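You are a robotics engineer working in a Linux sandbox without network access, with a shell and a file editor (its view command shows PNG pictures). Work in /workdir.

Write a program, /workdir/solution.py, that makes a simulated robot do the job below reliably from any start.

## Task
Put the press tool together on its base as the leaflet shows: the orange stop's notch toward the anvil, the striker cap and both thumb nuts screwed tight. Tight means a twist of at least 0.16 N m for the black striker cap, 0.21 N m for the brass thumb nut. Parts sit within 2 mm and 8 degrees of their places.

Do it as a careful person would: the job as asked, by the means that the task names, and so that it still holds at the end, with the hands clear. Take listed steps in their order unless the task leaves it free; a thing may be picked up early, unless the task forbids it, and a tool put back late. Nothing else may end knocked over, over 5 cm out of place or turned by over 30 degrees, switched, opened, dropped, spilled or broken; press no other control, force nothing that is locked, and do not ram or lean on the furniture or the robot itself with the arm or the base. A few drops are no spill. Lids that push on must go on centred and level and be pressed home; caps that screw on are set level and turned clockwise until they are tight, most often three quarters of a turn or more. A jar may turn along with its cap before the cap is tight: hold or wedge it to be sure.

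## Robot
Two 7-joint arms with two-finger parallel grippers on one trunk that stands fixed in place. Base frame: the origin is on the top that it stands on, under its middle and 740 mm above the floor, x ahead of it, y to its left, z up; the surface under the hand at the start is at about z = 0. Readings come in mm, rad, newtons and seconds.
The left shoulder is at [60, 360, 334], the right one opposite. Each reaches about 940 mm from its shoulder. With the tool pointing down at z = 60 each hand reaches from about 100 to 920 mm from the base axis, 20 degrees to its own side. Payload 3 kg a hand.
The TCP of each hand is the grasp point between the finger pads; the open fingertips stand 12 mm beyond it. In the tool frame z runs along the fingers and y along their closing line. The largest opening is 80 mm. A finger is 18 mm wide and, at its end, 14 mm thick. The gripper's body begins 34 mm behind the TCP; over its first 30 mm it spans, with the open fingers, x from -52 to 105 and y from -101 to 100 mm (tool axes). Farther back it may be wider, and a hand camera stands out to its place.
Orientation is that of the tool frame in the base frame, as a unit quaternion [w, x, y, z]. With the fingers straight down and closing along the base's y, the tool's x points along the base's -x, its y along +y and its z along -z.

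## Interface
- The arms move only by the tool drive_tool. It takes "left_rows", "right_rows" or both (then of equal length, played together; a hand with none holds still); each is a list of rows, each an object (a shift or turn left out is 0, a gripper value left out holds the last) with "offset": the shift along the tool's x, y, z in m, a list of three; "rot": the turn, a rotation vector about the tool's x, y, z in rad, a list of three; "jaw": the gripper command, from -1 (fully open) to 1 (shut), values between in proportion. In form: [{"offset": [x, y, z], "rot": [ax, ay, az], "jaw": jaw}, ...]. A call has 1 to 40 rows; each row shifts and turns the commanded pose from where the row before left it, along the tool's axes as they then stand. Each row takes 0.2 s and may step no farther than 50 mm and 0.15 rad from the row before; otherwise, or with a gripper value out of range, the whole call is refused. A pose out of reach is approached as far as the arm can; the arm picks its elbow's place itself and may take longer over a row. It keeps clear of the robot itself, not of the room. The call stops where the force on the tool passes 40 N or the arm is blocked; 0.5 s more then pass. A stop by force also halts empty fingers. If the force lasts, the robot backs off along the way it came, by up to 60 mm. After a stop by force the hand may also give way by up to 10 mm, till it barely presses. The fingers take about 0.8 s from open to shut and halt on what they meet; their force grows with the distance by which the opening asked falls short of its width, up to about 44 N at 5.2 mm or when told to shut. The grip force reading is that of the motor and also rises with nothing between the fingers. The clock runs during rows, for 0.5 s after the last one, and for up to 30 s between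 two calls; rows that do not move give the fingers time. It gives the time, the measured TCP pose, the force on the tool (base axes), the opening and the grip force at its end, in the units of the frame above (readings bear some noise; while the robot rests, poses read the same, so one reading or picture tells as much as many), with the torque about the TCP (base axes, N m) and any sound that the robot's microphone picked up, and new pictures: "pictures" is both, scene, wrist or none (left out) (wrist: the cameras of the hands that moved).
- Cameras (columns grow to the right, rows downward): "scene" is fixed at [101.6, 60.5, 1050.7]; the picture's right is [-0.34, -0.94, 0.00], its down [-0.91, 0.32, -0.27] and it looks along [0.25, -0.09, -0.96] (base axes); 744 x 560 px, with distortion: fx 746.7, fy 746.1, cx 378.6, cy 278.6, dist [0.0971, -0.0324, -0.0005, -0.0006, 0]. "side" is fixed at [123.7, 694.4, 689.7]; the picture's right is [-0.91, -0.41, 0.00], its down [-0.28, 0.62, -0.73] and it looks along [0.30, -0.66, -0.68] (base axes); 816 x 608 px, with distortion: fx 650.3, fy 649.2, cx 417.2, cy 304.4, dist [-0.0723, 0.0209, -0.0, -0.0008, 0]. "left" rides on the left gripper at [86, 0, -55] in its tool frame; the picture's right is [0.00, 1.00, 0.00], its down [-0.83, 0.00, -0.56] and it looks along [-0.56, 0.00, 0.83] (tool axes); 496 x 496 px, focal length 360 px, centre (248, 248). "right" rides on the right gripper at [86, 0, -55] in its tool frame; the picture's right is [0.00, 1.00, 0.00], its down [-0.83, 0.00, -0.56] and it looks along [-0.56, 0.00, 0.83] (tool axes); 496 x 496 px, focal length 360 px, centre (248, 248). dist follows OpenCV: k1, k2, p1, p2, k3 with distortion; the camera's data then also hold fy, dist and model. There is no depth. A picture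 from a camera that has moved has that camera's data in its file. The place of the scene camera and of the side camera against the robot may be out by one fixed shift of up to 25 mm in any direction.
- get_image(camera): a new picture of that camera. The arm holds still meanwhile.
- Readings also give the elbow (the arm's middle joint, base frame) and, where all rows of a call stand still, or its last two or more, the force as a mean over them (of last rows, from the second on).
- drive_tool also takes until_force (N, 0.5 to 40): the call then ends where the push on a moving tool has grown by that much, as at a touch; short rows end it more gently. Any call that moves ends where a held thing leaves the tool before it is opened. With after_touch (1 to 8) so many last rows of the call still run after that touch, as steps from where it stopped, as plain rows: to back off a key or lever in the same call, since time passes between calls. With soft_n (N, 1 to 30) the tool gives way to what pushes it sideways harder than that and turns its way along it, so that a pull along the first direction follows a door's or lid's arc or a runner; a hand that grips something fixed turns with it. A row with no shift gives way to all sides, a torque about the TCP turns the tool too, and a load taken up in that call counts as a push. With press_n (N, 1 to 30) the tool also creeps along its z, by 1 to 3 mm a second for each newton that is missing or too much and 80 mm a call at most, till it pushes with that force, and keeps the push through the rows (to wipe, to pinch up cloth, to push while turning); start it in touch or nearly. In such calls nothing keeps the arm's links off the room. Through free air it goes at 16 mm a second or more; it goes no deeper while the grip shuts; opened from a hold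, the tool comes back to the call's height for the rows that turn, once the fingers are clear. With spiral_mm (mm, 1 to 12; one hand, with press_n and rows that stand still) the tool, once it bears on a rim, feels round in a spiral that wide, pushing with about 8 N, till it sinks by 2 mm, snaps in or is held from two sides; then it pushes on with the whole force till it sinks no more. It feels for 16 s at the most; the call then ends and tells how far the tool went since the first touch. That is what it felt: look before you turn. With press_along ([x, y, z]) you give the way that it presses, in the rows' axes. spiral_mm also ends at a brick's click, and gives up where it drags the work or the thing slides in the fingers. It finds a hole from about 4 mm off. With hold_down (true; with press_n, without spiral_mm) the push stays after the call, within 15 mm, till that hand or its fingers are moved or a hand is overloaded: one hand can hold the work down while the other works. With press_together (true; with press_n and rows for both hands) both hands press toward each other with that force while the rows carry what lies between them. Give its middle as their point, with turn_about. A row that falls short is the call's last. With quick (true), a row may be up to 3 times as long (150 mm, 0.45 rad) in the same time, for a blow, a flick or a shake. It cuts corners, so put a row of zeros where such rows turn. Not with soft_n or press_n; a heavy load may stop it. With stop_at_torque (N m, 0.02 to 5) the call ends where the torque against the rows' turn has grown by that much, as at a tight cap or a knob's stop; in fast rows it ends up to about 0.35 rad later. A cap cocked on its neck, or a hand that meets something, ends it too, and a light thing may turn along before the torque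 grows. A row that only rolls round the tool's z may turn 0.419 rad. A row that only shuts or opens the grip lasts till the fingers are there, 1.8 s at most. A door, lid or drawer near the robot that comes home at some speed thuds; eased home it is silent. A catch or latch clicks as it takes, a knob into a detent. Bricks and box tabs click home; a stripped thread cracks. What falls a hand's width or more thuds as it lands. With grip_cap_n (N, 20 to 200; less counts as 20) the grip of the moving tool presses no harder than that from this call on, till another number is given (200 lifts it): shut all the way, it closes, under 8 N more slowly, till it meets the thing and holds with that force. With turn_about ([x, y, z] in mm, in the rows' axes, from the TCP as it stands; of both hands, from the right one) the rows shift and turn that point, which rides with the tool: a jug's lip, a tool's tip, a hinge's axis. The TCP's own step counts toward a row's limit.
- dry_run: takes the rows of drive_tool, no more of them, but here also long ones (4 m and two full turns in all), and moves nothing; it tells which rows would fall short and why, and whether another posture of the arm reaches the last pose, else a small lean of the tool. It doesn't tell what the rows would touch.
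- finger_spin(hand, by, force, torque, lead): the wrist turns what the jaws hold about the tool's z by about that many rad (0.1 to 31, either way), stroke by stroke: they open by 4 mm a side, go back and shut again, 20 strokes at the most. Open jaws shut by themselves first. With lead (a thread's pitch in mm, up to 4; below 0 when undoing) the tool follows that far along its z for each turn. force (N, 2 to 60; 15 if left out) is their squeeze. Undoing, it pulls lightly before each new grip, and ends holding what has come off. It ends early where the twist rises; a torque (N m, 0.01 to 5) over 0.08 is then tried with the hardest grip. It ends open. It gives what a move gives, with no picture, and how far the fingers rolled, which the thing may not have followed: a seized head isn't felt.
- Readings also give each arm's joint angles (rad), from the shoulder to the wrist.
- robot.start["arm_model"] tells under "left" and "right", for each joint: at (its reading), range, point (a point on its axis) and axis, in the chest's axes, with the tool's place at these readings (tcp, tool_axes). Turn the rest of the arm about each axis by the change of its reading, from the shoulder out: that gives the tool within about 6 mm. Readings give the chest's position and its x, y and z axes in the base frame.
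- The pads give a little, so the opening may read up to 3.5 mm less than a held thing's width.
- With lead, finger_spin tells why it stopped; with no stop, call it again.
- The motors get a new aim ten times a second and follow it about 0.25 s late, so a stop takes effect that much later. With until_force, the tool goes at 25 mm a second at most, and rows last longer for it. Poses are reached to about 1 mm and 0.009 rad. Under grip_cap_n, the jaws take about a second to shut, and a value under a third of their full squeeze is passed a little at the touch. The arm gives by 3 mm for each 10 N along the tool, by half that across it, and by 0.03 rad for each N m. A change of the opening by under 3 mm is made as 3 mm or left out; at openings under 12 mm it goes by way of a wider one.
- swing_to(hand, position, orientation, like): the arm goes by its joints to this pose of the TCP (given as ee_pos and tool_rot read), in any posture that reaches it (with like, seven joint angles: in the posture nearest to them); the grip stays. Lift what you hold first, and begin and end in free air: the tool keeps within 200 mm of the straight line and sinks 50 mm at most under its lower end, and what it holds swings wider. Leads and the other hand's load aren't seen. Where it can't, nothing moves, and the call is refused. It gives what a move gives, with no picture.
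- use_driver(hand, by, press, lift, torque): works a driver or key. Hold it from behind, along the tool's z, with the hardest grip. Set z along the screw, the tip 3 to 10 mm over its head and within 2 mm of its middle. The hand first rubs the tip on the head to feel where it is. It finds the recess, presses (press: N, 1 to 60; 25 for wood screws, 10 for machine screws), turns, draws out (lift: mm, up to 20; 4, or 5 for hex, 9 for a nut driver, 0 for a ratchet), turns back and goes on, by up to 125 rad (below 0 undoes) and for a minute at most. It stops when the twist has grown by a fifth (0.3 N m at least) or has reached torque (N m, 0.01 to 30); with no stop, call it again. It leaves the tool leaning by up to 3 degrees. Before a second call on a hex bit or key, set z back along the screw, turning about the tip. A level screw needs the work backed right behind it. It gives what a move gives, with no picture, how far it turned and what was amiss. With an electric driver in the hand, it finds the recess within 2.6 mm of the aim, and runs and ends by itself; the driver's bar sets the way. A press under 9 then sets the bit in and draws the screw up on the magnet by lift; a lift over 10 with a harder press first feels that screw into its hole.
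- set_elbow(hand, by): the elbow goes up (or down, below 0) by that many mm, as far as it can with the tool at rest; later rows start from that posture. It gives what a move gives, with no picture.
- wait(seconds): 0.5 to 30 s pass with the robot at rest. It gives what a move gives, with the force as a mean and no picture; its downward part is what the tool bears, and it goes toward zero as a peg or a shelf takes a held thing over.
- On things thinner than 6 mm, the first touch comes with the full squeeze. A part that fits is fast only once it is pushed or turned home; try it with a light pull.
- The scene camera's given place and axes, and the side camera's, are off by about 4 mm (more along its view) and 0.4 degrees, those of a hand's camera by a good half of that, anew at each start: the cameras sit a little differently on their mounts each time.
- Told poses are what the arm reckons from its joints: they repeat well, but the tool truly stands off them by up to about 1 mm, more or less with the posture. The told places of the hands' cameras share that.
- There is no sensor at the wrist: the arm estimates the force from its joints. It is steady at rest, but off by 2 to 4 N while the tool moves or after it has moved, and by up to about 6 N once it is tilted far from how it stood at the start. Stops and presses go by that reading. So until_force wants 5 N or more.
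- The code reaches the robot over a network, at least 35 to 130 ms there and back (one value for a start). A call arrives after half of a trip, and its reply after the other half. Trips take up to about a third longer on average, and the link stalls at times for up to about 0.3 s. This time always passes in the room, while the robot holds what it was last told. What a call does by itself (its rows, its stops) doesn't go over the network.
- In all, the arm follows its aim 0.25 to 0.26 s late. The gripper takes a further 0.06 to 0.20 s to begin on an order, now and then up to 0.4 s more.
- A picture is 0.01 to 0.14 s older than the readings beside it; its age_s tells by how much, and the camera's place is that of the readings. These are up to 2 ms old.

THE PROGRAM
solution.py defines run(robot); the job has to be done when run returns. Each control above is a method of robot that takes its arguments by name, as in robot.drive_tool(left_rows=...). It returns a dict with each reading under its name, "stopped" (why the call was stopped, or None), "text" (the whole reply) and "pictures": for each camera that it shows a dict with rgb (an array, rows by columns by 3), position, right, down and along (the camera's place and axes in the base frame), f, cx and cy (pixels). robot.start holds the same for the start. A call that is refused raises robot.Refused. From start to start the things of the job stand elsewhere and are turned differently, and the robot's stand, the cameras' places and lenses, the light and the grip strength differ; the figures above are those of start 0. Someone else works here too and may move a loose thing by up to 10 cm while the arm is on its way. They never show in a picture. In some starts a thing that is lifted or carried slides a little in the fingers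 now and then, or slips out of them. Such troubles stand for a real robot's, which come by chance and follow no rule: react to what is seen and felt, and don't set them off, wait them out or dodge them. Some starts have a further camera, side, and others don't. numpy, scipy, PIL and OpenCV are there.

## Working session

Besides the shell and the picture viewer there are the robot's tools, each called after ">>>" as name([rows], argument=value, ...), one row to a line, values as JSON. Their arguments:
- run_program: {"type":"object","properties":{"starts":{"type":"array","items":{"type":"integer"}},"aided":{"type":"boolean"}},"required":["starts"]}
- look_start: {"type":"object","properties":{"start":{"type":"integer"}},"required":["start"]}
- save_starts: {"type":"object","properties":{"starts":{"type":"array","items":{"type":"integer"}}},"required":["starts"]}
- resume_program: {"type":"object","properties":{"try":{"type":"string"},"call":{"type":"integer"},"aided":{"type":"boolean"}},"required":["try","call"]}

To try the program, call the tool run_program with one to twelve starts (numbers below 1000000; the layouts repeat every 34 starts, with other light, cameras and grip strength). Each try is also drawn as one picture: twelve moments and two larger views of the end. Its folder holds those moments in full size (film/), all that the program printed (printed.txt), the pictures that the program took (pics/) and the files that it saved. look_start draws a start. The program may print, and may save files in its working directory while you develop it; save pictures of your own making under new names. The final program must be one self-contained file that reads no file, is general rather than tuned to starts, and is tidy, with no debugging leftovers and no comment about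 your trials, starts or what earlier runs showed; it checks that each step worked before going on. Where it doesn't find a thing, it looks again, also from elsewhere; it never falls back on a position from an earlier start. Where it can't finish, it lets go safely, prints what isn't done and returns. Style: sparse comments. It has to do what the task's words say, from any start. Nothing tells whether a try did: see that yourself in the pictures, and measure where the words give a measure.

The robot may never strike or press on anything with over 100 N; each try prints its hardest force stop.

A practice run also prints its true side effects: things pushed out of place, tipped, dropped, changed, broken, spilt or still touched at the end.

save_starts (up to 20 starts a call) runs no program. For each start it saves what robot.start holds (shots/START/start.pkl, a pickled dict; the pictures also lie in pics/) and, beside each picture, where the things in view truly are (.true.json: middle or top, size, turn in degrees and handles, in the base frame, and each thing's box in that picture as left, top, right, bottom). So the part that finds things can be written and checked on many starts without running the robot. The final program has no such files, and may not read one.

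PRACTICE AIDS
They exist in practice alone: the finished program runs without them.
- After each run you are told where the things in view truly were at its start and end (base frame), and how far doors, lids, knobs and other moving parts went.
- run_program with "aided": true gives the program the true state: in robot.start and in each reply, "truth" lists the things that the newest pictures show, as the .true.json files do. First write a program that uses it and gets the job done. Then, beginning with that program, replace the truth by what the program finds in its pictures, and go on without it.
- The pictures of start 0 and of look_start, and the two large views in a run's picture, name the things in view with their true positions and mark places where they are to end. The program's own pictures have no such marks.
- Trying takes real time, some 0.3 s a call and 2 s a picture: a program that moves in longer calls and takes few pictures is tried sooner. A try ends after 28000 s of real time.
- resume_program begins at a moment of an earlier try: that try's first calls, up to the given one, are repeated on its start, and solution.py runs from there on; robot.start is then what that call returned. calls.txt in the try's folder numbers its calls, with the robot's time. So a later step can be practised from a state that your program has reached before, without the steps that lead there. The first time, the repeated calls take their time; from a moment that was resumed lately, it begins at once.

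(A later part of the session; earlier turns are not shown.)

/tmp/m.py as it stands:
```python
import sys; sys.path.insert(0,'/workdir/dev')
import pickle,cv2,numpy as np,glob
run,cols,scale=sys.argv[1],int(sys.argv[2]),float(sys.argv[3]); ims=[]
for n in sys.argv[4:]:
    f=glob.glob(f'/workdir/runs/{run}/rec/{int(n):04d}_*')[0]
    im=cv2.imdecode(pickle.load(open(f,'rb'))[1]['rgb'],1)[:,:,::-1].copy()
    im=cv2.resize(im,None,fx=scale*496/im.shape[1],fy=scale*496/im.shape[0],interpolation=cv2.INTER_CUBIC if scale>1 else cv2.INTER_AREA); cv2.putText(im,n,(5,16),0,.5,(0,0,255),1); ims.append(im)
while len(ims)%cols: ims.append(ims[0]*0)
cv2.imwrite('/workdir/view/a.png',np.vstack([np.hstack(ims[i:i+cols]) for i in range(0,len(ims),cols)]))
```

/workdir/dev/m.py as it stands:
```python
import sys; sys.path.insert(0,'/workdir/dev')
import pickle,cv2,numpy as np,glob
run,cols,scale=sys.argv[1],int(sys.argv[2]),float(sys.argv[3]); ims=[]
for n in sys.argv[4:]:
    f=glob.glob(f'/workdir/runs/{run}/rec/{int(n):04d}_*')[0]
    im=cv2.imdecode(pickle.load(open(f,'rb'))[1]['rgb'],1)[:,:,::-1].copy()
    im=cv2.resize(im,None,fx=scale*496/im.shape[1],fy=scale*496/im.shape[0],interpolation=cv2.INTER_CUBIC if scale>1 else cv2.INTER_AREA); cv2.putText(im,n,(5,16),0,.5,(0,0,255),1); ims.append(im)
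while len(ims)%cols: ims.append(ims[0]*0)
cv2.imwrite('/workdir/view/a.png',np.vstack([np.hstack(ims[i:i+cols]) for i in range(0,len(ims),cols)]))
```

```bash
cd /workdir; cat src/60_carry.py src/40_hand.py src/45_rig.py
```

```text
# ---------------------------------------------------------------- grips and seats

def over_table(tool, balls):
    return (tool(balls[:, :3])[:, 2] - balls[:, 3]).min()


class Grip:
    """A way to hold a part that rests in a given lie, the fingertips reaching down to `floor`.

    `tool` is the tool's pose in the part's frame; `lift` is how far over the table it has to let the part go.
    """

    def __init__(self, width, floor, lean=0.0, yaw=0.0, along=0.0, cost=0.0, askew=0.0, lie=0, rest=Pose()):
        height = floor + 12 * np.cos(lean) + 9 * abs(np.sin(lean))
        back = 4.0 * (lean > 0.8 and not lie)
        tool = Pose(rot=rot_x(askew)) @ flat_pose(along, 0, height, yaw) @ Pose((back, 0, 0), TOOL_DOWN @ rot_y(lean))
        self.tool, self.lift = rest.inverse() @ tool, 25 * abs(askew) + (1 - floor) * (floor < 0)
        self.fits = over_table(tool, HAND_BODY) + self.lift > 2.5
        self.width, self.askew, self.lie = width, askew, lie
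        self.cost = cost + (1.0 + 1.5 * abs(lean) if lean else 0) + 6 * abs(askew)


ALL_LEANS = (0.0, 0.35, -0.3, 0.6, -0.45, 0.85, -0.56, 0.95, -0.7, 1.1)


def leaning(width, floor, **how):
    """A grip at each lean that keeps the hand off the table."""
    return [grip for grip in (Grip(width, floor, lean, **how) for lean in ALL_LEANS) if grip.fits]


def righting(kind, lie, width, floor, along):
    """Grips for a fallen part: steep ones by which the hand can tip it up, then others that only move it."""
    rest = resting(kind, LIES[kind][lie])
    grips = [Grip(width, floor, lean, yaw, along, 0.0 if steep else 6.0, lie=lie, rest=rest)
             for lean, yaw in itertools.product(ALL_LEANS, (0, np.pi)) for steep in [lean < -0.4 if yaw else lean > 0.8]
             if steep or abs(lean) < 0.4]
    if shows_yaw(SHAPES[kind], rest):
        ends = np.percentile(rest(SHAPES[kind].corners)[:, 0], (0, 100))
        grips += [Grip(np.ptp(ends), min(floor, 5), lean, yaw, ends.mean(), 12.0, lie=lie, rest=rest)
                  for lean in ALL_LEANS[:5] for yaw in (np.pi / 2, -np.pi / 2)]
    return [grip for grip in grips if grip.fits]


GRIPS = {
    "anvil": leaning(30, 12),
    "dowel": leaning(8, 18),
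    "stop": [grip for yaw in (np.pi / 2, -np.pi / 2) for aside in (0, 5, -5)
             for grip in leaning(72, 2, yaw=yaw, cost=abs(aside), rest=flat_pose(0, aside))]
    + [grip for yaw in (0, np.pi) for along in (24, -24) for grip in leaning(22, 2, yaw=yaw, along=along, cost=1.0)],
    "collar": leaning(26, 14),
    "stripper": [grip for along in (-2, 25, -25, 46, -46) for grip in leaning(36, 1, along=along, cost=abs(along) / 20)]
    + [grip for along in (64, -64) for floor, cost in ((-5, 3.3), (1, 6.0)) for grip in leaning(36, floor, along=along, cost=cost)],
    "spring": leaning(26, 20),
    "plate": [grip for along in (0, 25, -25, 46, -46) for grip in leaning(46, 2, along=along, cost=abs(along) / 15)]
    + [grip for k in range(6) for grip in leaning(27.6, 15, yaw=k * np.pi / 6, cost=4.0)[:6]],
    "punch": leaning(20, 57),
    "cap": leaning(38, 5),
    "nut": leaning(32, 6),
}
# A plate that lies aslant leaves no room under its low side for a finger square to it.
ASKEW_GRIPS = [Grip(48, 1, lean, 0, along, abs(along) / 15, askew) for lean in ALL_LEANS[:3]
               for along in (0, 20, -20, 35, -35) for askew in (0.15, -0.15, 0.3, -0.3)]
RIGHTING_GRIPS = {row[:2]: righting(*row) for row in (
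    ("anvil", 1, 30, 5.5, 12), ("anvil", 2, 30, 5.5, 5), ("dowel", 1, 8, 0.3, 11.5), ("stop", 1, 72, 5.5, 11),
    ("stop", 2, 72, 5.5, 11), ("collar", 1, 25, 5.2, 9), ("spring", 1, 25, 5.2, 11), ("punch", 1, 20, 3, 31),
    ("punch", 2, 12, 42, 9), ("cap", 1, 37, 8, 3), ("cap", 2, 38, 9, -1), ("cap", 3, 38, 12, 3),
    ("nut", 1, 31, 5.5, 9), ("nut", 2, 32, 2, 5))}


def grips_for(part):
    return RIGHTING_GRIPS[part.kind, part.lie] if part.lie else GRIPS[part.kind]


def equivalents(kind, pose):
    """The poses in which a part looks the same as in this one and a grip meets it the same way up."""
    if abs(pose.rot[2, 2]) < 0.7:
        end_for_end = Pose(SHAPES[kind].height * UP, rot_y(np.pi) if kind == "stop" else rot_x(np.pi))
        return [pose, pose @ end_for_end] if kind in ("dowel", "collar", "spring", "stop") else [pose]
    count = 24 if SHAPES[kind].round else 1 if kind == "stop" else 2
    return [pose @ flat_pose(0, 0, 0, 2 * np.pi * k / count) for k in range(count)]


class Load(Thing):
    """A part in the fingers; its pose is in the tool's frame."""

    def __init__(self, kind, pose, grip):
        super().__init__(kind, pose)
        self.grip, self.width = grip, grip.width

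    @property
    def ideal(self):
        return Load(self.kind, self.grip.tool.inverse(), self.grip)

    def as_planned(self):
        """The load as its grip would have it, unless it lies well off that."""
        return self.ideal if np.all(np.less(self.ideal.pose.apart(self.pose), (2.5, 0.05))) else self


class Seat:
    """Where a part belongs, in the base's frame.

    Its foot first meets the work at height `entry`; the fingers may let go `drops` above the seat.
    """

    def __init__(self, kind, x, y, z, entry, drops=(0,), torque=None):
        self.kind, self.pose, self.depth = kind, flat_pose(x, y, z), entry - z
        self.drops, self.torque = drops, torque
        self.part, self.tight = None, False

    @property
    def done(self):
        return bool(self.part) and (self.tight or not self.torque)

    @property
    def rest(self):
        """How far over the seat the part stays when it is let go."""
        return self.drops[0] if self.torque else 0.0


def leaflet_seats():
    sides = (-1, 1)
    return [
        Seat("anvil", 0, 0, 14, BASE_TOP, (0, 2)),
        *(Seat("dowel", s * DOWEL_X, DOWEL_Y, 14, BASE_TOP) for s in sides),
        Seat("stop", 0, DOWEL_Y - 2, BASE_TOP, 48, (0, 2)),
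        *(Seat("collar", s * POST_X, 0, BASE_TOP, POST_TOP, (41, 47)) for s in sides),
        Seat("stripper", 0, 0, 50, POST_TOP, (0, 10, 22, 34)),
        *(Seat("spring", s * POST_X, 0, 58, POST_TOP, (2, 8, 16)) for s in sides),
        Seat("plate", 0, 0, 90, POST_TOP),
        Seat("punch", 0, 0, 51.5, 110, (0, 4, 8, 12)),
        Seat("cap", 0, 0, 105, 119, (4,), 0.16),
        *(Seat("nut", s * POST_X, 0, 104, POST_TOP, (8.8,), 0.21) for s in sides),
    ]


HOVER = 18.0


def ways_in(tool, rise=5.0):
    """Extra costs and poses by which to come down to a tool pose, straight down for at least `rise`."""
    yield 0.0, [tool.moved(max(rise, 25) * UP - 35 * tool.rot[:, 2]), tool.moved(max(rise, 25) * UP), tool]
    yield 1.0, [tool.moved(max(rise, 28) * UP), tool]
    if rise <= 5:
        yield 2.0, [tool.moved(5 * UP - 45 * tool.rot[:, 2]), tool.moved(5 * UP), tool]


def plan_pick(rig, hand, part, grip, limit=np.inf):
    rise = 25.0 if part.kind == "dowel" and not part.lie else 5.0
    if rig.room.of("base")[0].distance(np.r_[part.pose.pos[:2], BASE_TOP / 2]) < -10:
        rise = POST_TOP + 10 - part.pose.pos[2]
    spares = [(22, 0.0), (9, 1.0)] + [(4, 4.0)] * bool(part.lie)
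    options = [Leg(extra + cost, poses, min(grip.width + spare, OPEN), pose)
               for spare, extra in spares for pose in equivalents(part.kind, part.pose)
               for cost, poses in ways_in(pose @ grip.tool, rise)]
    return best_leg(rig.planner(hand, skip=[part]), hand, options, limit)


def plan_place(rig, hand, load, base, seat, skip=()):
    """The leg that brings a load down to its seat; a plate first stops aside, where it doesn't hide the base."""
    planner, gap, options = rig.planner(hand, skip), min(load.grip.width + 8, OPEN), []
    for drop, pose in itertools.product(seat.drops, equivalents(seat.kind, base.pose @ seat.pose)):
        tool, cost = pose @ load.pose.inverse(), 0.1 * (drop - seat.drops[0])
        poses = [tool.moved((seat.depth + HOVER) * UP), tool.moved(drop * UP)]
        sides = (1, -1) if seat.kind in PLATES else ()
        for aside in (poses[0].moved(105 * s * pose.rot[:, 1]) for s in sides):
            if planner.hand_gap(aside.pos[None], aside.rot[None], hand_balls(gap, load)) > 8:
                options.append(Leg(cost, [aside] + poses, gap, pose))
        options.append(Leg(cost + 2.0 * bool(sides), poses, gap, pose))
    return best_leg(planner, hand, options)


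def plan_rest(rig, hand, load, spot, skip=()):
    """The leg that sets a load down on a spot of the table, upright or else no worse than it lay.

    A stubby part that has to be stood up may be let go a little tipped, as it rocks upright by itself.
    """
    grip, gap = load.grip, min(load.grip.width + 14, OPEN)
    held = Pose(load.pose.pos, load.pose.rot @ rot_x(grip.askew / 2))
    for lie, tip in itertools.product(LIES[load.kind][:grip.lie + 1], (0, 0.1, -0.1, 0.2, -0.2, 0.3, -0.3)):
        if tip and lie[2, 2] == 1 and (not grip.lie or load.kind in ("dowel", "punch")):
            continue
        tool = resting(load.kind, lie @ from_rotvec(tip * held.rot[1])).moved(grip.lift * UP) @ held.inverse()
        if over_table(tool, HAND_BODY) > 2.4 and over_table(tool, finger_balls(gap)) > 0:
            options = [Leg(cost, poses, gap, place @ resting(load.kind, lie))
                       for place in (flat_pose(*spot, 0, k * np.pi / 6) for k in range(12))
                       for cost, poses in ways_in(place @ tool)]
            return best_leg(rig.planner(hand, skip), hand, options)


def free_spots(room, radius, near, skip=()):
    """Spots of bare table with room for a part and the fingers, roomy ones near a place first."""
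    spots = np.array([(x, y, 5.0) for x in range(200, 500, 25) for y in np.arange(room.right_wall + 130, 480, 25)])
    things = [t for t in room.things if t not in skip] + both_mounts(80.0)
    space = np.min([t.distance(spots) for t in things], axis=0) - radius
    merit = np.where(space > 22, np.minimum(space, 90) - 0.15 * np.linalg.norm(spots - near, axis=1), -np.inf)
    while merit.max() > -np.inf:
        spot = spots[merit.argmax()]
        merit[np.linalg.norm(spots - spot, axis=1) < 70] = -np.inf
        yield spot[:2]


def plan_turn(rig, part):
    """The leg that brings a hand down round a screwed part and turns it by one stroke, and that stroke."""
    upright, *leant = GRIPS[part.kind][:3]
    best, limit = None, np.inf
    for extra, grips, sweep in ((0, [upright], 2.4), (1.5, [upright], 1.2), (4, leant, 1.2), (6, [upright] + leant, 0.6)):
        options = [Leg(extra + cost, [tool.moved(height * UP), tool, pose @ flat_pose(0, 0, 0, -sweep) @ grip.tool], grip.width + 8)
                   for grip in grips for pose in equivalents(part.kind, part.pose) for tool in [pose @ grip.tool]
                   for cost, height in ((0.0, 45), (1.0, 22))]
        for hand in rig.hands if extra + 1 < limit else ():
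            leg = best_leg(rig.planner(hand, [part]), hand, options, limit)
            if leg:
                best, limit = (leg, sweep), leg.cost
    if not best:
        raise Trouble(f"no hand can turn the {part.kind}")
    return best


# ---------------------------------------------------------------- hands

CAMERA_MOUNT = Pose((86, 0, -55), rot_y(-np.arcsin(0.5623)) @ rot_z(np.pi / 2))
OPEN = 80.0
OPEN_PADS = Shape([], [stroke(*[(x, s * y, z) for x, y, z in line], step=0.7) for s in (1, -1) for line in (
    ((8.7, 43.5, 9.5), (8.7, 49, 9.5)), ((8.7, 49.4, 9), (8.7, 49.5, -3)), ((6, 49.3, -4.8), (-7.5, 49.3, -4.8)),
    ((-10.15, 49, -4.8), (-10.15, 41, -4.8)), ((-8.7, 40.15, -4), (-8.7, 40.15, 1)))])


def finger_shape(gap):
    return Shape([Solid(half, (outer - inner) / 2, 0, z0, z1, y=s * (gap + inner + outer) / 2) for s in (1, -1)
                  for half, inner, outer, z0, z1 in ((9, 0, 15.5, -5, 12), (10, 9, 22, -14, -4), (10.5, 12, 27, -34, -13))])


class Links:
    """An arm as a chain of balls that hide things in pictures."""

    def __init__(self, balls):
        self.balls = balls

    def hides(self, points, eye):
        centres, length = self.balls[:, :3] - eye, np.linalg.norm(points - eye, axis=1, keepdims=True)
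        along = (points - eye) / length @ centres.T
        return ((along > 0) & (along < length) & ((centres ** 2).sum(1) - along ** 2 < self.balls[:, 3] ** 2)).any(1)


class Hand:
    """One arm with its gripper and camera."""

    def __init__(self, rig, name):
        self.rig, self.name = rig, name
        self.arm = Arm(rig.reading["arm_model"][name], rig.reading["chest position"])
        self.aim = self.pose
        self.mount, self.mount_share = CAMERA_MOUNT, 0.5
        self.table = None
        self.load = None

    def read(self, key):
        return np.array(self.rig.reading[f"{self.name}_{key}"], float)

    @property
    def pose(self):
        return Pose(self.read("ee_pos"), Rotation.from_quat(np.roll(self.read("tool_rot"), -1)).as_matrix())

    @property
    def q(self):
        return self.read("joint angles") * self.arm.signs

    @property
    def gap(self):
        return float(self.read("finger_gap"))

    def holds(self, width):
        return abs(self.gap + 1.5 - width) < 4.5 and self.read("grip_force") > 5

    def balls(self):
        return hand_balls(self.gap, self.load)

    def rows(self, start, poses, step):
        rows = []
        for goal in poses:
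            length, angle = start.apart(goal)
            count = int(max(length / step, angle / 0.13)) + 1
            for i in range(count):
                a, b = start.toward(goal, i / count), start.toward(goal, (i + 1) / count)
                change = a.inverse() @ b
                rows.append({"offset": (change.pos / 1000).tolist(), "rot": to_rotvec(change.rot).tolist()})
            start = goal
        return rows

    def drive(self, rows, goal=None, **options):
        """Plays rows; returns why they stopped early, or None."""
        for first in range(0, len(rows), 40):
            stopped = self.rig.call("drive_tool", **{f"{self.name}_rows": rows[first:first + 40]}, **options)
            if stopped:
                break
        if not stopped and goal and np.any(np.greater(goal.apart(self.pose), (7, 0.08))):
            stopped = "fell short"
        self.aim = self.pose if stopped or goal is None else goal
        return stopped

    def move(self, *poses, step=30.0, gap=None, **options):
        """Goes through poses on straight lines."""
        rows = self.rows(self.aim, poses, step)
        if gap is not None:
            rows[0]["jaw"] = 1 - gap / 40
        return self.drive(rows, poses[-1], **options)

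    def must_move(self, *poses, **options):
        stopped = self.move(*poses, **options)
        if stopped:
            raise Trouble(f"the {self.name} hand did not get through: {stopped}")

    def shift(self, by, **options):
        return self.move(self.aim.moved(by), **options)

    def turn(self, angle, feed, **options):
        """Turns the tool clockwise about the plumb line through its TCP while lowering it."""
        down = -self.aim.rot[2]
        axis, most = (UP, 0.41) if down[2] > 0.998 else (down, 0.14)
        count = int(abs(angle) / most) + 1
        rows = [{"rot": (axis * angle / count).tolist()} for _ in range(count)]
        rows[count // 2]["offset"] = (down * feed / 1000).tolist()
        return self.drive(rows, Pose(self.aim.pos - feed * UP, self.aim.rot @ from_rotvec(axis * angle)), **options)

    def turn_back(self, pose):
        if self.turn(-to_rotvec(pose.rot @ self.aim.rot.T)[2], (self.aim.pos - pose.pos)[2]):
            raise Trouble(f"the {self.name} hand could not turn back")

    def settle(self, pose, point=(0, 0, 0)):
        """Corrects the aim until a point of the tool stands where the pose puts it."""
        for tolerance in (0.5, 0.7):
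            now = self.pose
            miss, turn = pose(point) - now(point), to_rotvec(pose.rot @ now.rot.T)
            if np.linalg.norm(miss * (1, 1, 0.5)) < tolerance and np.linalg.norm(turn) < 0.012:
                break
            rot = from_rotvec(0.8 * turn) @ self.aim.rot
            self.must_move(Pose(self.aim(point) + 0.7 * miss - rot @ point, rot))

    def set_jaws(self, gap):
        for _ in range(3):
            if not self.drive([{"jaw": 1 - min(gap, OPEN) / 40}], self.aim):
                break

    def swing(self, q):
        pose = self.arm.tool(q)
        stopped = self.rig.call("swing_to", hand=self.name, position=pose.pos.tolist(), like=(q * self.arm.signs).tolist(),
                                orientation=np.roll(Rotation.from_matrix(pose.rot).as_quat(), 1).tolist())
        self.aim = self.pose if stopped else pose
        return stopped

    def calibrate(self, data):
        """Finds where the camera sits from the dark outlines of the open pads."""
        grey = np.mean(data["rgb"], axis=2)
        around = np.concatenate([(8.7, y, 2) + grid(9, 1.0, np.eye(3)[1:]) for y in (45, -45)])
        levels = sample(cv2.blur(grey, (3, 3)), Picture(data, CAMERA_MOUNT).project(around))
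        for dark in np.maximum(np.percentile(levels, (25, 40)), 5):
            outlines = Picture(dict(data, rgb=np.dstack([50 * np.clip(grey / dark, 1.2, 2.2)] * 3)), CAMERA_MOUNT)
            guess = slide(OPEN_PADS, Pose(), [outlines], grid(9.5, 0.7, np.eye(3)))
            fit = Fit(OPEN_PADS, guess, [outlines], freedoms(5 * np.eye(3)), (4, 3, 2.5))
            if fit.share > self.mount_share:
                self.mount, self.mount_share = CAMERA_MOUNT.moved(-fit.pose.pos), fit.share

    def picture(self, data=None):
        """A picture whose camera place follows from the tool's; `tool` holds the tool's pose."""
        data = data or self.rig.robot.get_image(camera=self.name)["pictures"][self.name]
        if self.gap > OPEN - 0.4 and self.mount_share < 0.93:
            self.calibrate(data)
        tool = Pose(self.read("ee_pos"), told_place(data).rot @ CAMERA_MOUNT.rot.T)
        picture = Picture(data, tool @ self.mount, self.table)
        if picture.sees_table:
            self.table = picture.table
        picture.tool = tool
        robot = [Thing("fingers", tool, shape=finger_shape(self.gap))] + MAST
        for hand in self.rig.hands:
            links = body_balls(hand.arm, hand.q)
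            robot += [Links(links[:FIRST_WRIST] if hand is self else links), arm_mount(hand.arm.shoulder, 0)]
        return picture.without(*robot)


class Leg:
    """Poses that a hand runs through with a given opening, and the pose of the part at the last of them.

    Once it is planned, `hand` is the hand and `q` its posture at the first pose.
    """

    def __init__(self, cost, poses, gap, part=None):
        self.cost, self.poses, self.gap, self.part = cost, poses, gap, part
        self.hand = self.q = None


def best_leg(planner, hand, options, limit=np.inf):
    """The cheapest of the legs that the arm can run, or None."""
    best = None
    least = {end: planner.least_cost(end, hand.q) for end in {option.poses[-1] for option in options}}
    for option in sorted(options, key=lambda leg: leg.cost + least[leg.poses[-1]]):
        if option.cost + least[option.poses[-1]] + 0.2 >= limit:
            break
        found = planner.reach(option.poses, hand_balls(option.gap), hand.q, limit - option.cost)
        if found:
            best = copy.copy(option)
            best.cost, best.hand, best.q = found[0] + option.cost, hand, found[1]
            limit = best.cost
    return best


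class Rig:
    """The robot, its latest readings and what it knows of the room."""

    def __init__(self, robot):
        self.robot, self.reading = robot, dict(robot.start)
        self.hands = [Hand(self, name) for name in ("left", "right")]
        self.room = Room()
        self.rng = np.random.default_rng(0)
        self.bumps = 0

    def call(self, control, **arguments):
        """Runs a control; returns why it was stopped or refused, or None."""
        try:
            reply = getattr(self.robot, control)(**arguments)
        except self.robot.Refused as refusal:
            return f"refused: {refusal}"
        self.reading.update(reply)
        return reply["stopped"]

    def other(self, hand):
        return self.hands[hand is self.hands[0]]

    def planner(self, hand, skip=(), as_it_stands=False):
        other = self.other(hand)
        return Planner(hand.arm, self.room, other.arm, other.q if as_it_stands else None, skip)

    def make_way(self, hand, postures):
        """Parks the other arm, if need be, clear of the postures that this one is to take."""
        other = self.other(hand)
        wanted = np.concatenate([body_balls(hand.arm, q) for q in [hand.q] + list(postures)])

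        def room_left(q):
            balls = body_balls(other.arm, q)[FIRST_UPPER + 3:]
            apart = np.linalg.norm(balls[:, None, :3] - wanted[:, :3], axis=-1) - balls[:, 3:] - wanted[:, 3]
            return min(apart.min(), 130)

        best = room_left(other.q) + 30
        if best < 130 or other.pose.pos[2] < 300:
            clear = self.planner(other).gap(np.array(PARKED), other.balls()) > 20
            for q in sorted(itertools.compress(PARKED, clear), key=lambda q: -room_left(q)):
                if (room_left(q) > best or other.pose.pos[2] < 300) and self.swing(other, q):
                    break

    def hop(self, hand, goal, halvings=3):
        """Swings straight to a posture, by halves where the robot refuses the whole; False if it doesn't get there."""
        half = (hand.q + goal) / 2
        stopped = hand.swing(goal)
        if stopped and not stopped.startswith("refused"):
            self.bumps += 1
            raise (Trouble if self.bumps < 6 else Hopeless)(f"the {hand.name} arm was stopped on its way: {stopped}")
        return not stopped or halvings > 0 and all(self.hop(hand, q, halvings - 1) for q in (half, goal))

    def swing(self, hand, goal):
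        """Takes an arm to a posture by a clear way; False if there is none."""
        for _ in range(4):
            if np.abs(hand.q - goal).max() < 0.03:
                return True
            route = self.planner(hand, as_it_stands=True).route(hand.q, goal, hand.balls(), self.rng)
            if route is None:
                break
            if hand.load:
                route = [q for a, b in zip([hand.q] + route, route) for q in hand.arm.hops(a, b)]
            for q in route:
                if not self.hop(hand, q) or q is not route[-1] and np.abs(hand.arm.balls(hand.q) - hand.arm.balls(q)).max() > 40:
                    break
            else:
                return True
        return False

    def go(self, hand, goal, later=()):
        self.make_way(hand, [goal, *later])
        if not self.swing(hand, goal):
            hand.arm.shunned = np.r_[hand.arm.shunned, [goal]]
            raise Trouble(f"the {hand.name} arm finds no clear way")

    def look_at(self, target, distance, bearing=None, hands=None):
        """A list with a picture of a spot, looking along the bearing if an arm can; empty if no arm gets there."""
        options = []
        for lean, yaw in itertools.product((-0.3, 0.0), np.arange(12) * np.pi / 6):
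            rot = rot_z(yaw) @ TOOL_DOWN @ rot_y(lean)
            tool = Pose(target - rot @ CAMERA_MOUNT(distance * UP), rot)
            options.append(Leg(0 if bearing is None else 1.5 * abs(wrap(yaw - bearing)), [tool], OPEN))
        legs = [best_leg(self.planner(hand), hand, options) for hand in hands or self.hands if not hand.load]
        for leg in sorted(filter(None, legs), key=lambda leg: leg.cost):
            self.make_way(leg.hand, [leg.q])
            if self.swing(leg.hand, leg.q):
                return [leg.hand.picture()]
        return []
```

```bash
cd /workdir; python3 dev/m.py 032_start207 2 1.3 62 65 68 78
```

```text
(no output)
```

View /workdir/view/a.png

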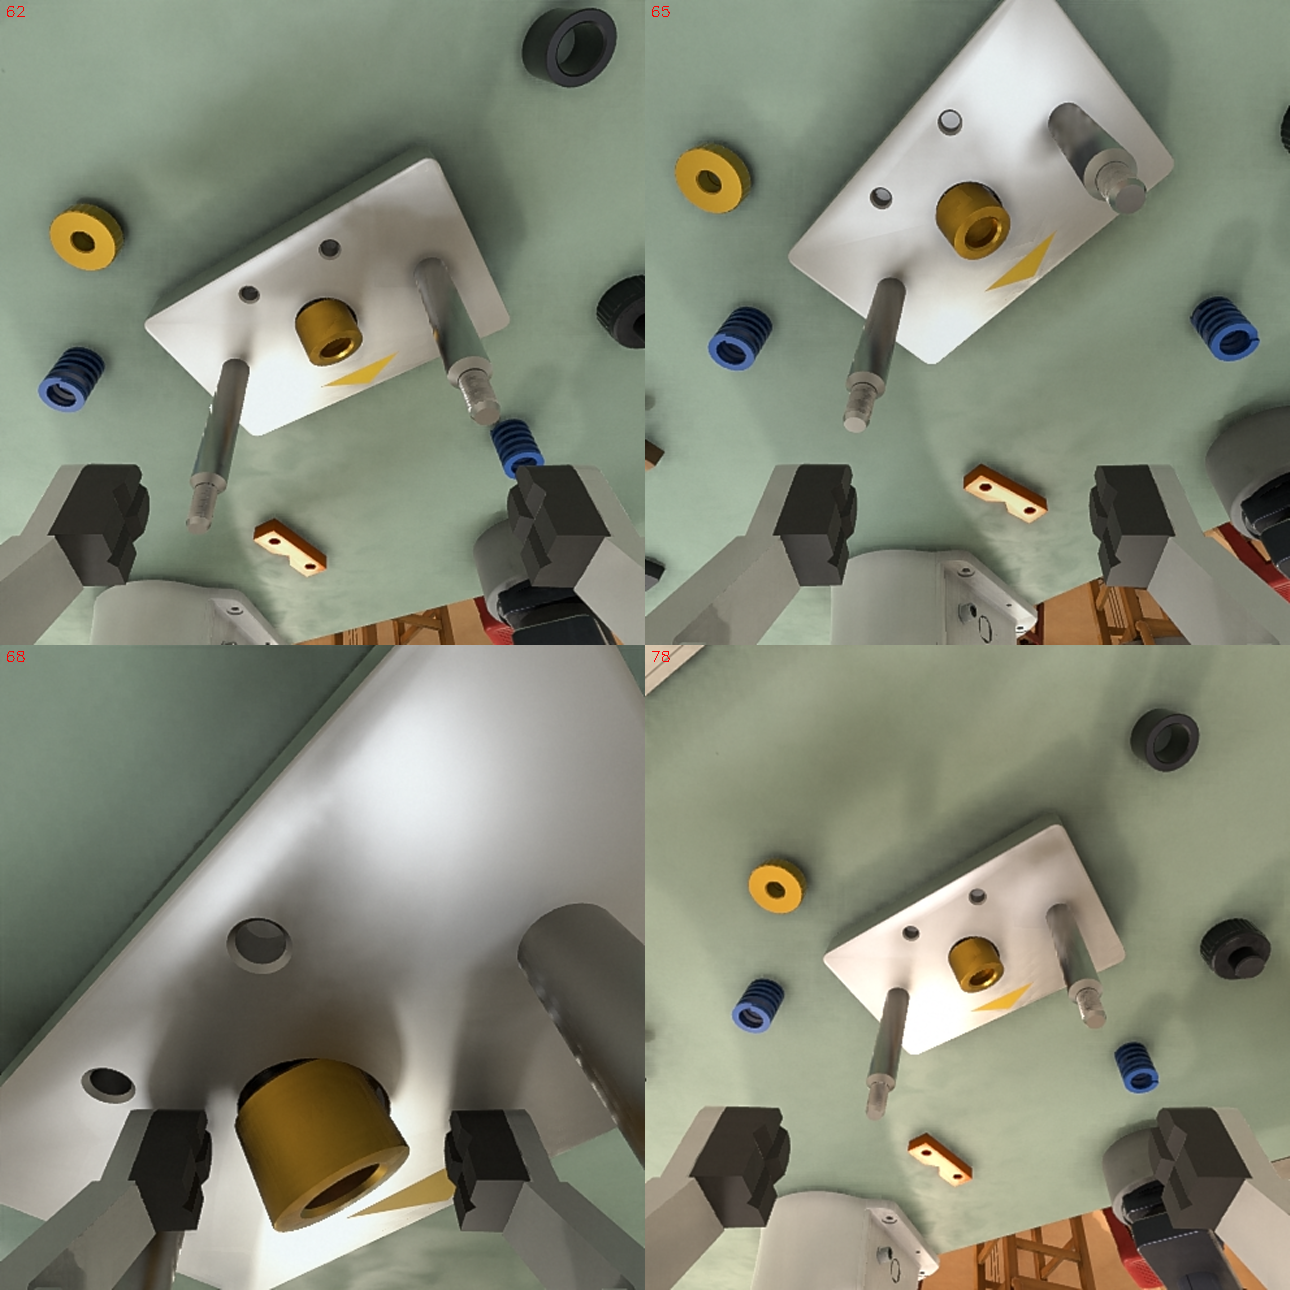

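```bash
cd /workdir; grep -n "DROP\|^!!\|inspect\|find_lost" runs/032_start233/log.txt | cut -c1-230 | tail -42; ls runs/032_start233 runs/032_start233/film
```

```text
591:DROP punch [342.5 -64.8 214.8] 1.8384677471865796
593:!! dropped on purpose; trying again
633:DROP cap [342.6 -66.9 168.1] 1.755343725835989
635:!! dropped on purpose; trying again
729:DROP nut [379.1 -15.9 170.6] 3.3613118569523723
731:!! dropped on purpose; trying again
750:!! the nut is not on its seat; trying again
751:> find_lost nut [373.8 -16.1 120.8]
764:< inspect <nut [474.6 -32.8   8. ] tilt 0 s0.55 sh0.55 n92 t0.87 c0.28 err [-1.4 -1.8 -4. ] true tilt 40> [<nut [474.6 -32.8   8. ] tilt 0 s0.47 sh0.47 n194 t0.90 c0.09 err [-1.4 -1.8 -4. ] true tilt 40>] kept 4.8s
905:< inspect <nut [475.3 -32.7   8. ] tilt 0 s0.71 sh0.71 n64 t0.96 c0.09 err [-0.7 -1.7 -4. ] true tilt 40> [<nut [475.3 -32.7   8. ] tilt 0 s0.45 sh0.45 n189 t0.87 c0.09 err [-0.7 -1.7 -4. ] true tilt 40>] kept 7.1s
906:!! no hand can take the nut; trying again
924:< inspect <nut [474.9 -32.4   8. ] tilt 0 s0.68 sh0.68 n97 t0.94 c0.14 err [-1.1 -1.4 -4. ] true tilt 40> [<nut [474.9 -32.4   8. ] tilt 0 s0.44 sh0.44 n191 t0.88 c0.09 err [-1.1 -1.4 -4. ] true tilt 40>] kept 6.6s
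925:!! no hand can take the nut; trying again
948:< inspect <nut [475.7 -27.2  15.7] tilt 90 s0.68 sh0.68 n64 t0.94 c0.05 err [-0.3  3.8  3.7] true tilt 40> [<nut [475.7 -27.2  15.7] tilt 90 s0.42 sh0.42 n270 t0.87 c0.27 err [-0.3  3.8  3.7] true tilt 40>] kept 6.8s
949:!! no hand can take the nut; trying again
971:< inspect <nut [474.7 -32.5   8. ] tilt 0 s0.38 sh0.38 n67 t0.80 c0.05 err [-1.3 -1.5 -4. ] true tilt 40> [<nut [474.7 -32.5   8. ] tilt 0 s0.44 sh0.44 n193 t0.88 c0.10 err [-1.3 -1.5 -4. ] true tilt 40>] kept 5.7s
972:!! no hand can take the nut; trying again
994:< inspect <nut [474.9 -32.6   8. ] tilt 0 s0.42 sh0.42 n68 t0.81 c0.05 err [-1.1 -1.6 -4. ] true tilt 40> [<nut [474.9 -32.6   8. ] tilt 0 s0.41 sh0.41 n191 t0.88 c0.10 err [-1.1 -1.6 -4. ] true tilt 40>] kept 4.1s
995:!! no hand can take the nut; trying again
1017:< inspect <nut [474.8 -32.3   8. ] tilt 0 s0.37 sh0.37 n68 t0.81 c0.05 err [-1.2 -1.3 -4. ] true tilt 40> [<nut [474.8 -32.3   8. ] tilt 0 s0.43 sh0.43 n193 t0.89 c0.09 err [-1.2 -1.3 -4. ] true tilt 40>] kept 6.3s
1018:!! no hand can take the nut; trying again
1040:< inspect <nut [474.7 -32.4   8. ] tilt 0 s0.40 sh0.40 n69 t0.79 c0.06 err [-1.3 -1.4 -4. ] true tilt 40> [<nut [474.7 -32.4   8. ] tilt 0 s0.43 sh0.43 n194 t0.88 c0.10 err [-1.3 -1.4 -4. ] true tilt 40>] kept 6.0s
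1041:!! no hand can take the nut; trying again
1063:< inspect <nut [474.8 -32.    8. ] tilt 0 s0.35 sh0.35 n68 t0.82 c0.05 err [-1.2 -1.  -4. ] true tilt 40> [<nut [474.8 -32.    8. ] tilt 0 s0.43 sh0.43 n193 t0.89 c0.09 err [-1.2 -1.  -4. ] true tilt 40>] kept 4.5s
1064:!! no hand can take the nut; trying again
1086:< inspect <nut [474.7 -32.7   8. ] tilt 0 s0.38 sh0.38 n68 t0.81 c0.05 err [-1.3 -1.7 -4. ] true tilt 40> [<nut [474.7 -32.7   8. ] tilt 0 s0.44 sh0.44 n194 t0.89 c0.10 err [-1.3 -1.7 -4. ] true tilt 40>] kept 3.9s
1087:!! no hand can take the nut; trying again
1109:< inspect <nut [475.7 -27.   15.7] tilt 90 s0.39 sh0.39 n68 t0.82 c0.05 err [-0.3  4.   3.7] true tilt 40> [<nut [475.7 -27.   15.7] tilt 90 s0.45 sh0.45 n269 t0.86 c0.27 err [-0.3  4.   3.7] true tilt 40>] kept 4.6s
1110:!! no hand can take the nut; trying again
1138:< inspect <nut [475.  -31.7   8. ] tilt 0 s0.36 sh0.62 n26 t0.84 c0.05 err [-1.  -0.7 -4. ] true tilt 40> [<nut [475.  -31.7   8. ] tilt 0 s0.48 sh0.48 n67 t0.88 c0.10 err [-1.  -0.7 -4. ] true tilt 40>] kept 3.6s
1139:!! no hand can take the nut; trying again
1164:< inspect <nut [475.2 -31.4   8. ] tilt 0 s0.43 sh0.66 n29 t0.67 c0.05 err [-0.8 -0.4 -4. ] true tilt 40> [<nut [475.2 -31.4   8. ] tilt 0 s0.47 sh0.47 n62 t0.88 c0.08 err [-0.8 -0.4 -4. ] true tilt 40>] kept 3.3s
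1165:!! no hand can take the nut; trying again
1190:< inspect <nut [475.8 -31.7   8. ] tilt 0 s0.43 sh0.68 n28 t0.69 c0.04 err [-0.2 -0.7 -4. ] true tilt 40> [<nut [475.8 -31.7   8. ] tilt 0 s0.50 sh0.50 n61 t0.88 c0.09 err [-0.2 -0.7 -4. ] true tilt 40>] kept 3.8s
1191:!! no hand can take the nut; trying again
1215:< inspect <nut [473.9 -31.7   8. ] tilt 180 s0.54 sh0.54 n95 t0.79 c0.11 err [-2.1 -0.7 -4. ] true tilt 40> [<nut [473.9 -31.7   8. ] tilt 180 s0.51 sh0.51 n99 t0.66 c0.11 err [-2.1 -0.7 -4. ] true tilt 40>] kept 3.6s
1216:!! no hand can take the nut; trying again
1234:!! no hand can take the nut; trying again
1237:> find_lost nut [373.8 -16.1 120.8]
1301:< inspect <nut [308.1 -40.2  39.7] tilt 90 s0.32 sh0.50 n94 t0.47 c0.21 err [-66.9 -24.2 -72.3] true tilt 0> [] DROPPED 2.1s
1303:!! Giving up: the nut was not found
1306:!! Not done: nut
runs/032_start233:
calls.txt
film
film.png
log.txt
pics
printed.txt
rec
solution.py

runs/032_start233/film:
00_0s.png
01_75s.png
02_114s.png
03_187s.png
04_264s.png
05_407s.png
06_560s.png
07_810s.png
08_946s.png
09_1184s.png
10_1399s.png
11_1679s.png
```

```bash
cd /workdir; sed -n 752,800p runs/032_start233/log.txt | cut -c1-200; sed -n 880,906p runs/032_start233/log.txt | cut -c1-200; python3 dev/m.py 032_start233 2 1.2 $(sed -n 752,764p runs/032_start233/log.txt | grep pic | sed 's/ *#\([0-9]*\).*/\1/' | head -4)
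```

```text
  #477 t700.7 swing l [253.6  53.2 275.9] F [ 1.3 -0.3 -0.1] Tz 0.0 gap 80.0 0.1   
  #478 pic left
> search []
< inventory {'nut': 1} missing {'nut': 1} -738.9000000000001 740.0 0.1s
  #479 t705.8 swing l [472.2  50.9 200.3] F [ 0.3 -1.1 -0.2] Tz 0.15 gap 80.0 0.0   
  #480 pic left
  #481 t709.1 swing l [406.   11.9 200.8] F [-0.3 -0.9  0.4] Tz 0.12 gap 80.0 0.2   
  #482 pic left
  #483 t712.7 swing l [528.8 359.7 625.7] F [ 2.   0.2 -0.1] Tz 0.13 gap 80.0 0.1   
  #484 t715.0 swing r [ 472.1 -103.3  252.7] F [-0.3 -1.6  0.2] Tz -0.07 gap 79.5 0.1   
  #485 t716.0 swing r [ 472.  -102.9  200.4] F [ 0.8 -1.1  0.4] Tz -0.02 gap 79.5 0.0   
  #486 pic right
< inspect <nut [474.6 -32.8   8. ] tilt 0 s0.55 sh0.55 n92 t0.87 c0.28 err [-1.4 -1.8 -4. ] true tilt 40> [<nut [474.6 -32.8   8. ] tilt 0 s0.47 sh0.47 n194 t0.90 c0.09 err [-1.4 -1.8 -4. ] true tilt 
< direct_pick -> None 7.8s
< direct_pick -> [leg(right 1.3 gap 54) grip(32 2.3 askew 0.0 lie 0) leg(right 0.7 gap 40)] 1.5s
> pick <nut [ 198.6 -416.9    8. ] tilt 0 s0.77 sh0.77 n222 t0.95 c0.00 err [-1.4  0.1  0. ] true tilt 0> leg(right 1.3 gap 54) grip(32 2.3 askew 0.0 lie 0) leg(right 0.7 gap 40)
  #487 t729.6 drive r [ 472.  -102.9  200.5] F [ 1.2 -0.8  0.5] Tz -0.03 gap 54.5 0.0   
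  #488 t730.9 swing r [315.3 -43.7 182.2] F [-0.1 -1.2  1.4] Tz 0.0 gap 54.5 0.1   
  #489 t733.1 swing r [ 227.4 -425.    69. ] F [-4.8 -0.2 -0.3] Tz -0.33 gap 54.5 0.1   
  #490 pic right
< find_part -> True <nut [ 199.2 -417.3    8. ] tilt 0 s0.72 sh0.72 n68 t0.91 c0.00 err [-0.8 -0.3  0. ] true tilt 0> 0.0s
  #491 t734.5 drive r [ 202.8 -418.    45.9] F [-5.8 -1.4  0.3] Tz -0.41 gap 54.5 0.1   
  #492 t736.1 drive r [ 203.  -418.1   20.6] F [-5.6 -2.  -0.1] Tz -0.57 gap 54.5 0.0 {'until_force': 12}  
  #493 pic right
< find_part -> True <nut [ 199.6 -416.8    8. ] tilt 0 s0.65 sh0.65 n68 t0.91 c0.00 err [-0.4  0.2  0. ] true tilt 0> 0.0s
  #494 t737.2 drive r [ 202.9 -418.2   20.7] F [-6.1 -1.2  0.1] Tz -0.5 gap 54.5 0.2   
  #495 t738.0 drive r [ 204.5 -418.2   20.6] F [-5.8 -1.8 -0.4] Tz -0.52 gap 54.5 0.0   
  #496 t739.8 drive r [ 204.1 -417.8   20.5] F [-5.5 -2.   0.3] Tz -0.53 gap 31.3 33.6   
  #497 t741.0 drive r [ 228.3 -424.8   68.9] F [-6.4 -1.3 -0.8] Tz -0.41 gap 31.3 33.9   
> deliver right seat:nut
  #498 t743.6 swing r [ 294.6 -237.2  132.8] F [-4.   0.3 -0.7] Tz 0.07 gap 31.3 33.5   
  #499 t745.7 swing r [376.4 -14.1 212.7] F [-4.8 -1.9  0.6] Tz 0.03 gap 31.3 34.4   
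  #500 t746.8 swing r [377.2 -14.7 160.7] F [-4.7 -1.  -1.9] Tz 0.09 gap 31.3 33.3   
  #501 pic right
< HELD nut true-grasp [-0.   0.3 -0. ] tilt 0 seen-true [ 0.3 -0.5  0.1] tilt 1 sh 0.84
< find_load -> None 0.0s
< find_base -> True <base [340.5 -65.6  60.8] tilt 0 s0.64 sh0.92 n235 t0.58 c0.01 err [-0.5 -0.6 -0.2] true tilt 0> 0.2s
  #502 t748.3 drive r [377.2 -14.4 146.8] F [-2.   1.4 -0.7] Tz 0.04 gap 31.3 33.6   
  #503 pic right
< HELD nut true-grasp [-0.6 -0.6 -0.5] tilt 1 seen-true [0.8 0.5 0.5] tilt 1 sh 0.84
< find_load -> None 0.0s
  #504 t749.4 drive r [377.9 -13.1 145.9] F [-2.1  1.2  0. ] Tz 0.03 gap 31.3 33.9   
  #505 t750.5 drive r [378.9 -13.5 133.3] F [-0.4 -2.3  0.5] Tz 0.05 gap 31.3 34.1 {'until_force': 10}  
< insert -> True 0.0s
  #506 t751.5 drive r [378.  -12.8 133.6] F [-2.5 -1.   0. ] Tz -0.01 gap 40.3 0.1   
  #507 t753.3 drive r [377.8 -13.3 160.4] F [-4.4 -0.7  0.7] Tz 0.06 gap 40.3 0.1   
  #508 pic right
< find_base -> True <base [340.6 -65.3  60.8] tilt 0 s0.66 sh0.92 n242 t0.60 c0.01 err [-0.4 -0.3 -0.2] true tilt 0> 0.2s
< height_over_seat -> 9.44 <nut [375.5 -16.1 121.4] tilt 0 s0.81 sh0.81 n68 t0.87 c0.34 err [-0.5 -0.1  0.4] true tilt 0> <nut [375.5 -16.1 121.3] tilt 0 s0.81 sh0.81 n68 t0.87 c0.34 err [-0.5 -0.1  0
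  #584 t862.2 drive r [374.8 -16.2 167.7] F [-0.3 -0.6  0.5] Tz -0.06 gap 40.3 0.1   
  #585 pic right
< find_base -> True <base [341.4 -65.4  60.8] tilt 0 s0.25 sh0.96 n84 t0.54 c0.02 err [ 0.4 -0.4 -0.2] true tilt 0> 0.2s
< height_over_seat -> -0.26 <nut [375.4 -15.9 111.7] tilt 0 s0.89 sh0.89 n54 t0.74 c0.24 err [ 0.4  0.1 -0.3] true tilt 0> <nut [375.4 -15.8 111.7] tilt 0 s0.89 sh0.89 n54 t0.74 c0.24 err [ 0.4  0.2 -
< measure -> -0.26 0.3s
< direct_pick -> None 10.2s
> set_aside <nut [474.6 -32.8   8. ] tilt 0 s0.55 sh0.55 n92 t0.87 c0.28 err [-1.4 -1.8 -4. ] true tilt 40>
> find_near [474.6 -32.8   0. ]
  #586 t885.3 swing r [ 425.2 -118.4  217.4] F [0.4 0.6 1.6] Tz -0.06 gap 40.3 0.1   
  #587 pic right
> search []
< inventory {'nut': 1} missing {} -738.9000000000001 740.0 0.1s
     <nut [474.8 -29.3   8. ] tilt 0 s0.71 sh0.71 n64 t0.96 c0.09 err [-1.2  1.7 -4. ] true tilt 40>
  #588 t887.9 swing r [ 528.3 -360.1  625.7] F [1.2 0.4 0.4] Tz -0.01 gap 40.3 0.1   
  #589 t889.9 swing l [398.8 -29.7 192.6] F [ 0.6 -1.7 -0.7] Tz 0.15 gap 80.0 0.0   
  #590 pic left
  #591 t893.1 swing l [528.8 359.9 625.4] F [ 0.1 -2.  -3.2] Tz 0.25 gap 80.0 0.0   
  #592 t896.1 swing r [ 474.8 -106.8  245.3] F [-0.7 -2.5  1.6] Tz -0.01 gap 40.3 0.1   
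  #593 t897.1 swing r [ 475.4 -106.6  193.3] F [-0.4 -2.1  0.9] Tz -0.06 gap 40.3 0.1   
  #594 pic right
  #595 t898.5 swing r [ 475.3 -106.9  245.7] F [ 0.9 -1.7  0.4] Tz -0.11 gap 40.3 0.0   
  #596 t901.5 swing r [ 529.1 -359.8  625.9] F [ 3.1 -0.8  0.4] Tz -0.07 gap 40.3 0.0   
  #597 t904.4 swing l [474.9  48.2 244.5] F [-1.  -0.8  0. ] Tz 0.16 gap 80.0 0.1   
  #598 t905.4 swing l [474.8  48.  192.9] F [ 0.  -1.6  0.1] Tz 0.13 gap 80.0 0.1   
  #599 pic left
< inspect <nut [475.3 -32.7   8. ] tilt 0 s0.71 sh0.71 n64 t0.96 c0.09 err [-0.7 -1.7 -4. ] true tilt 40> [<nut [475.3 -32.7   8. ] tilt 0 s0.45 sh0.45 n189 t0.87 c0.09 err [-0.7 -1.7 -4. ] true tilt 
!! no hand can take the nut; trying again
```

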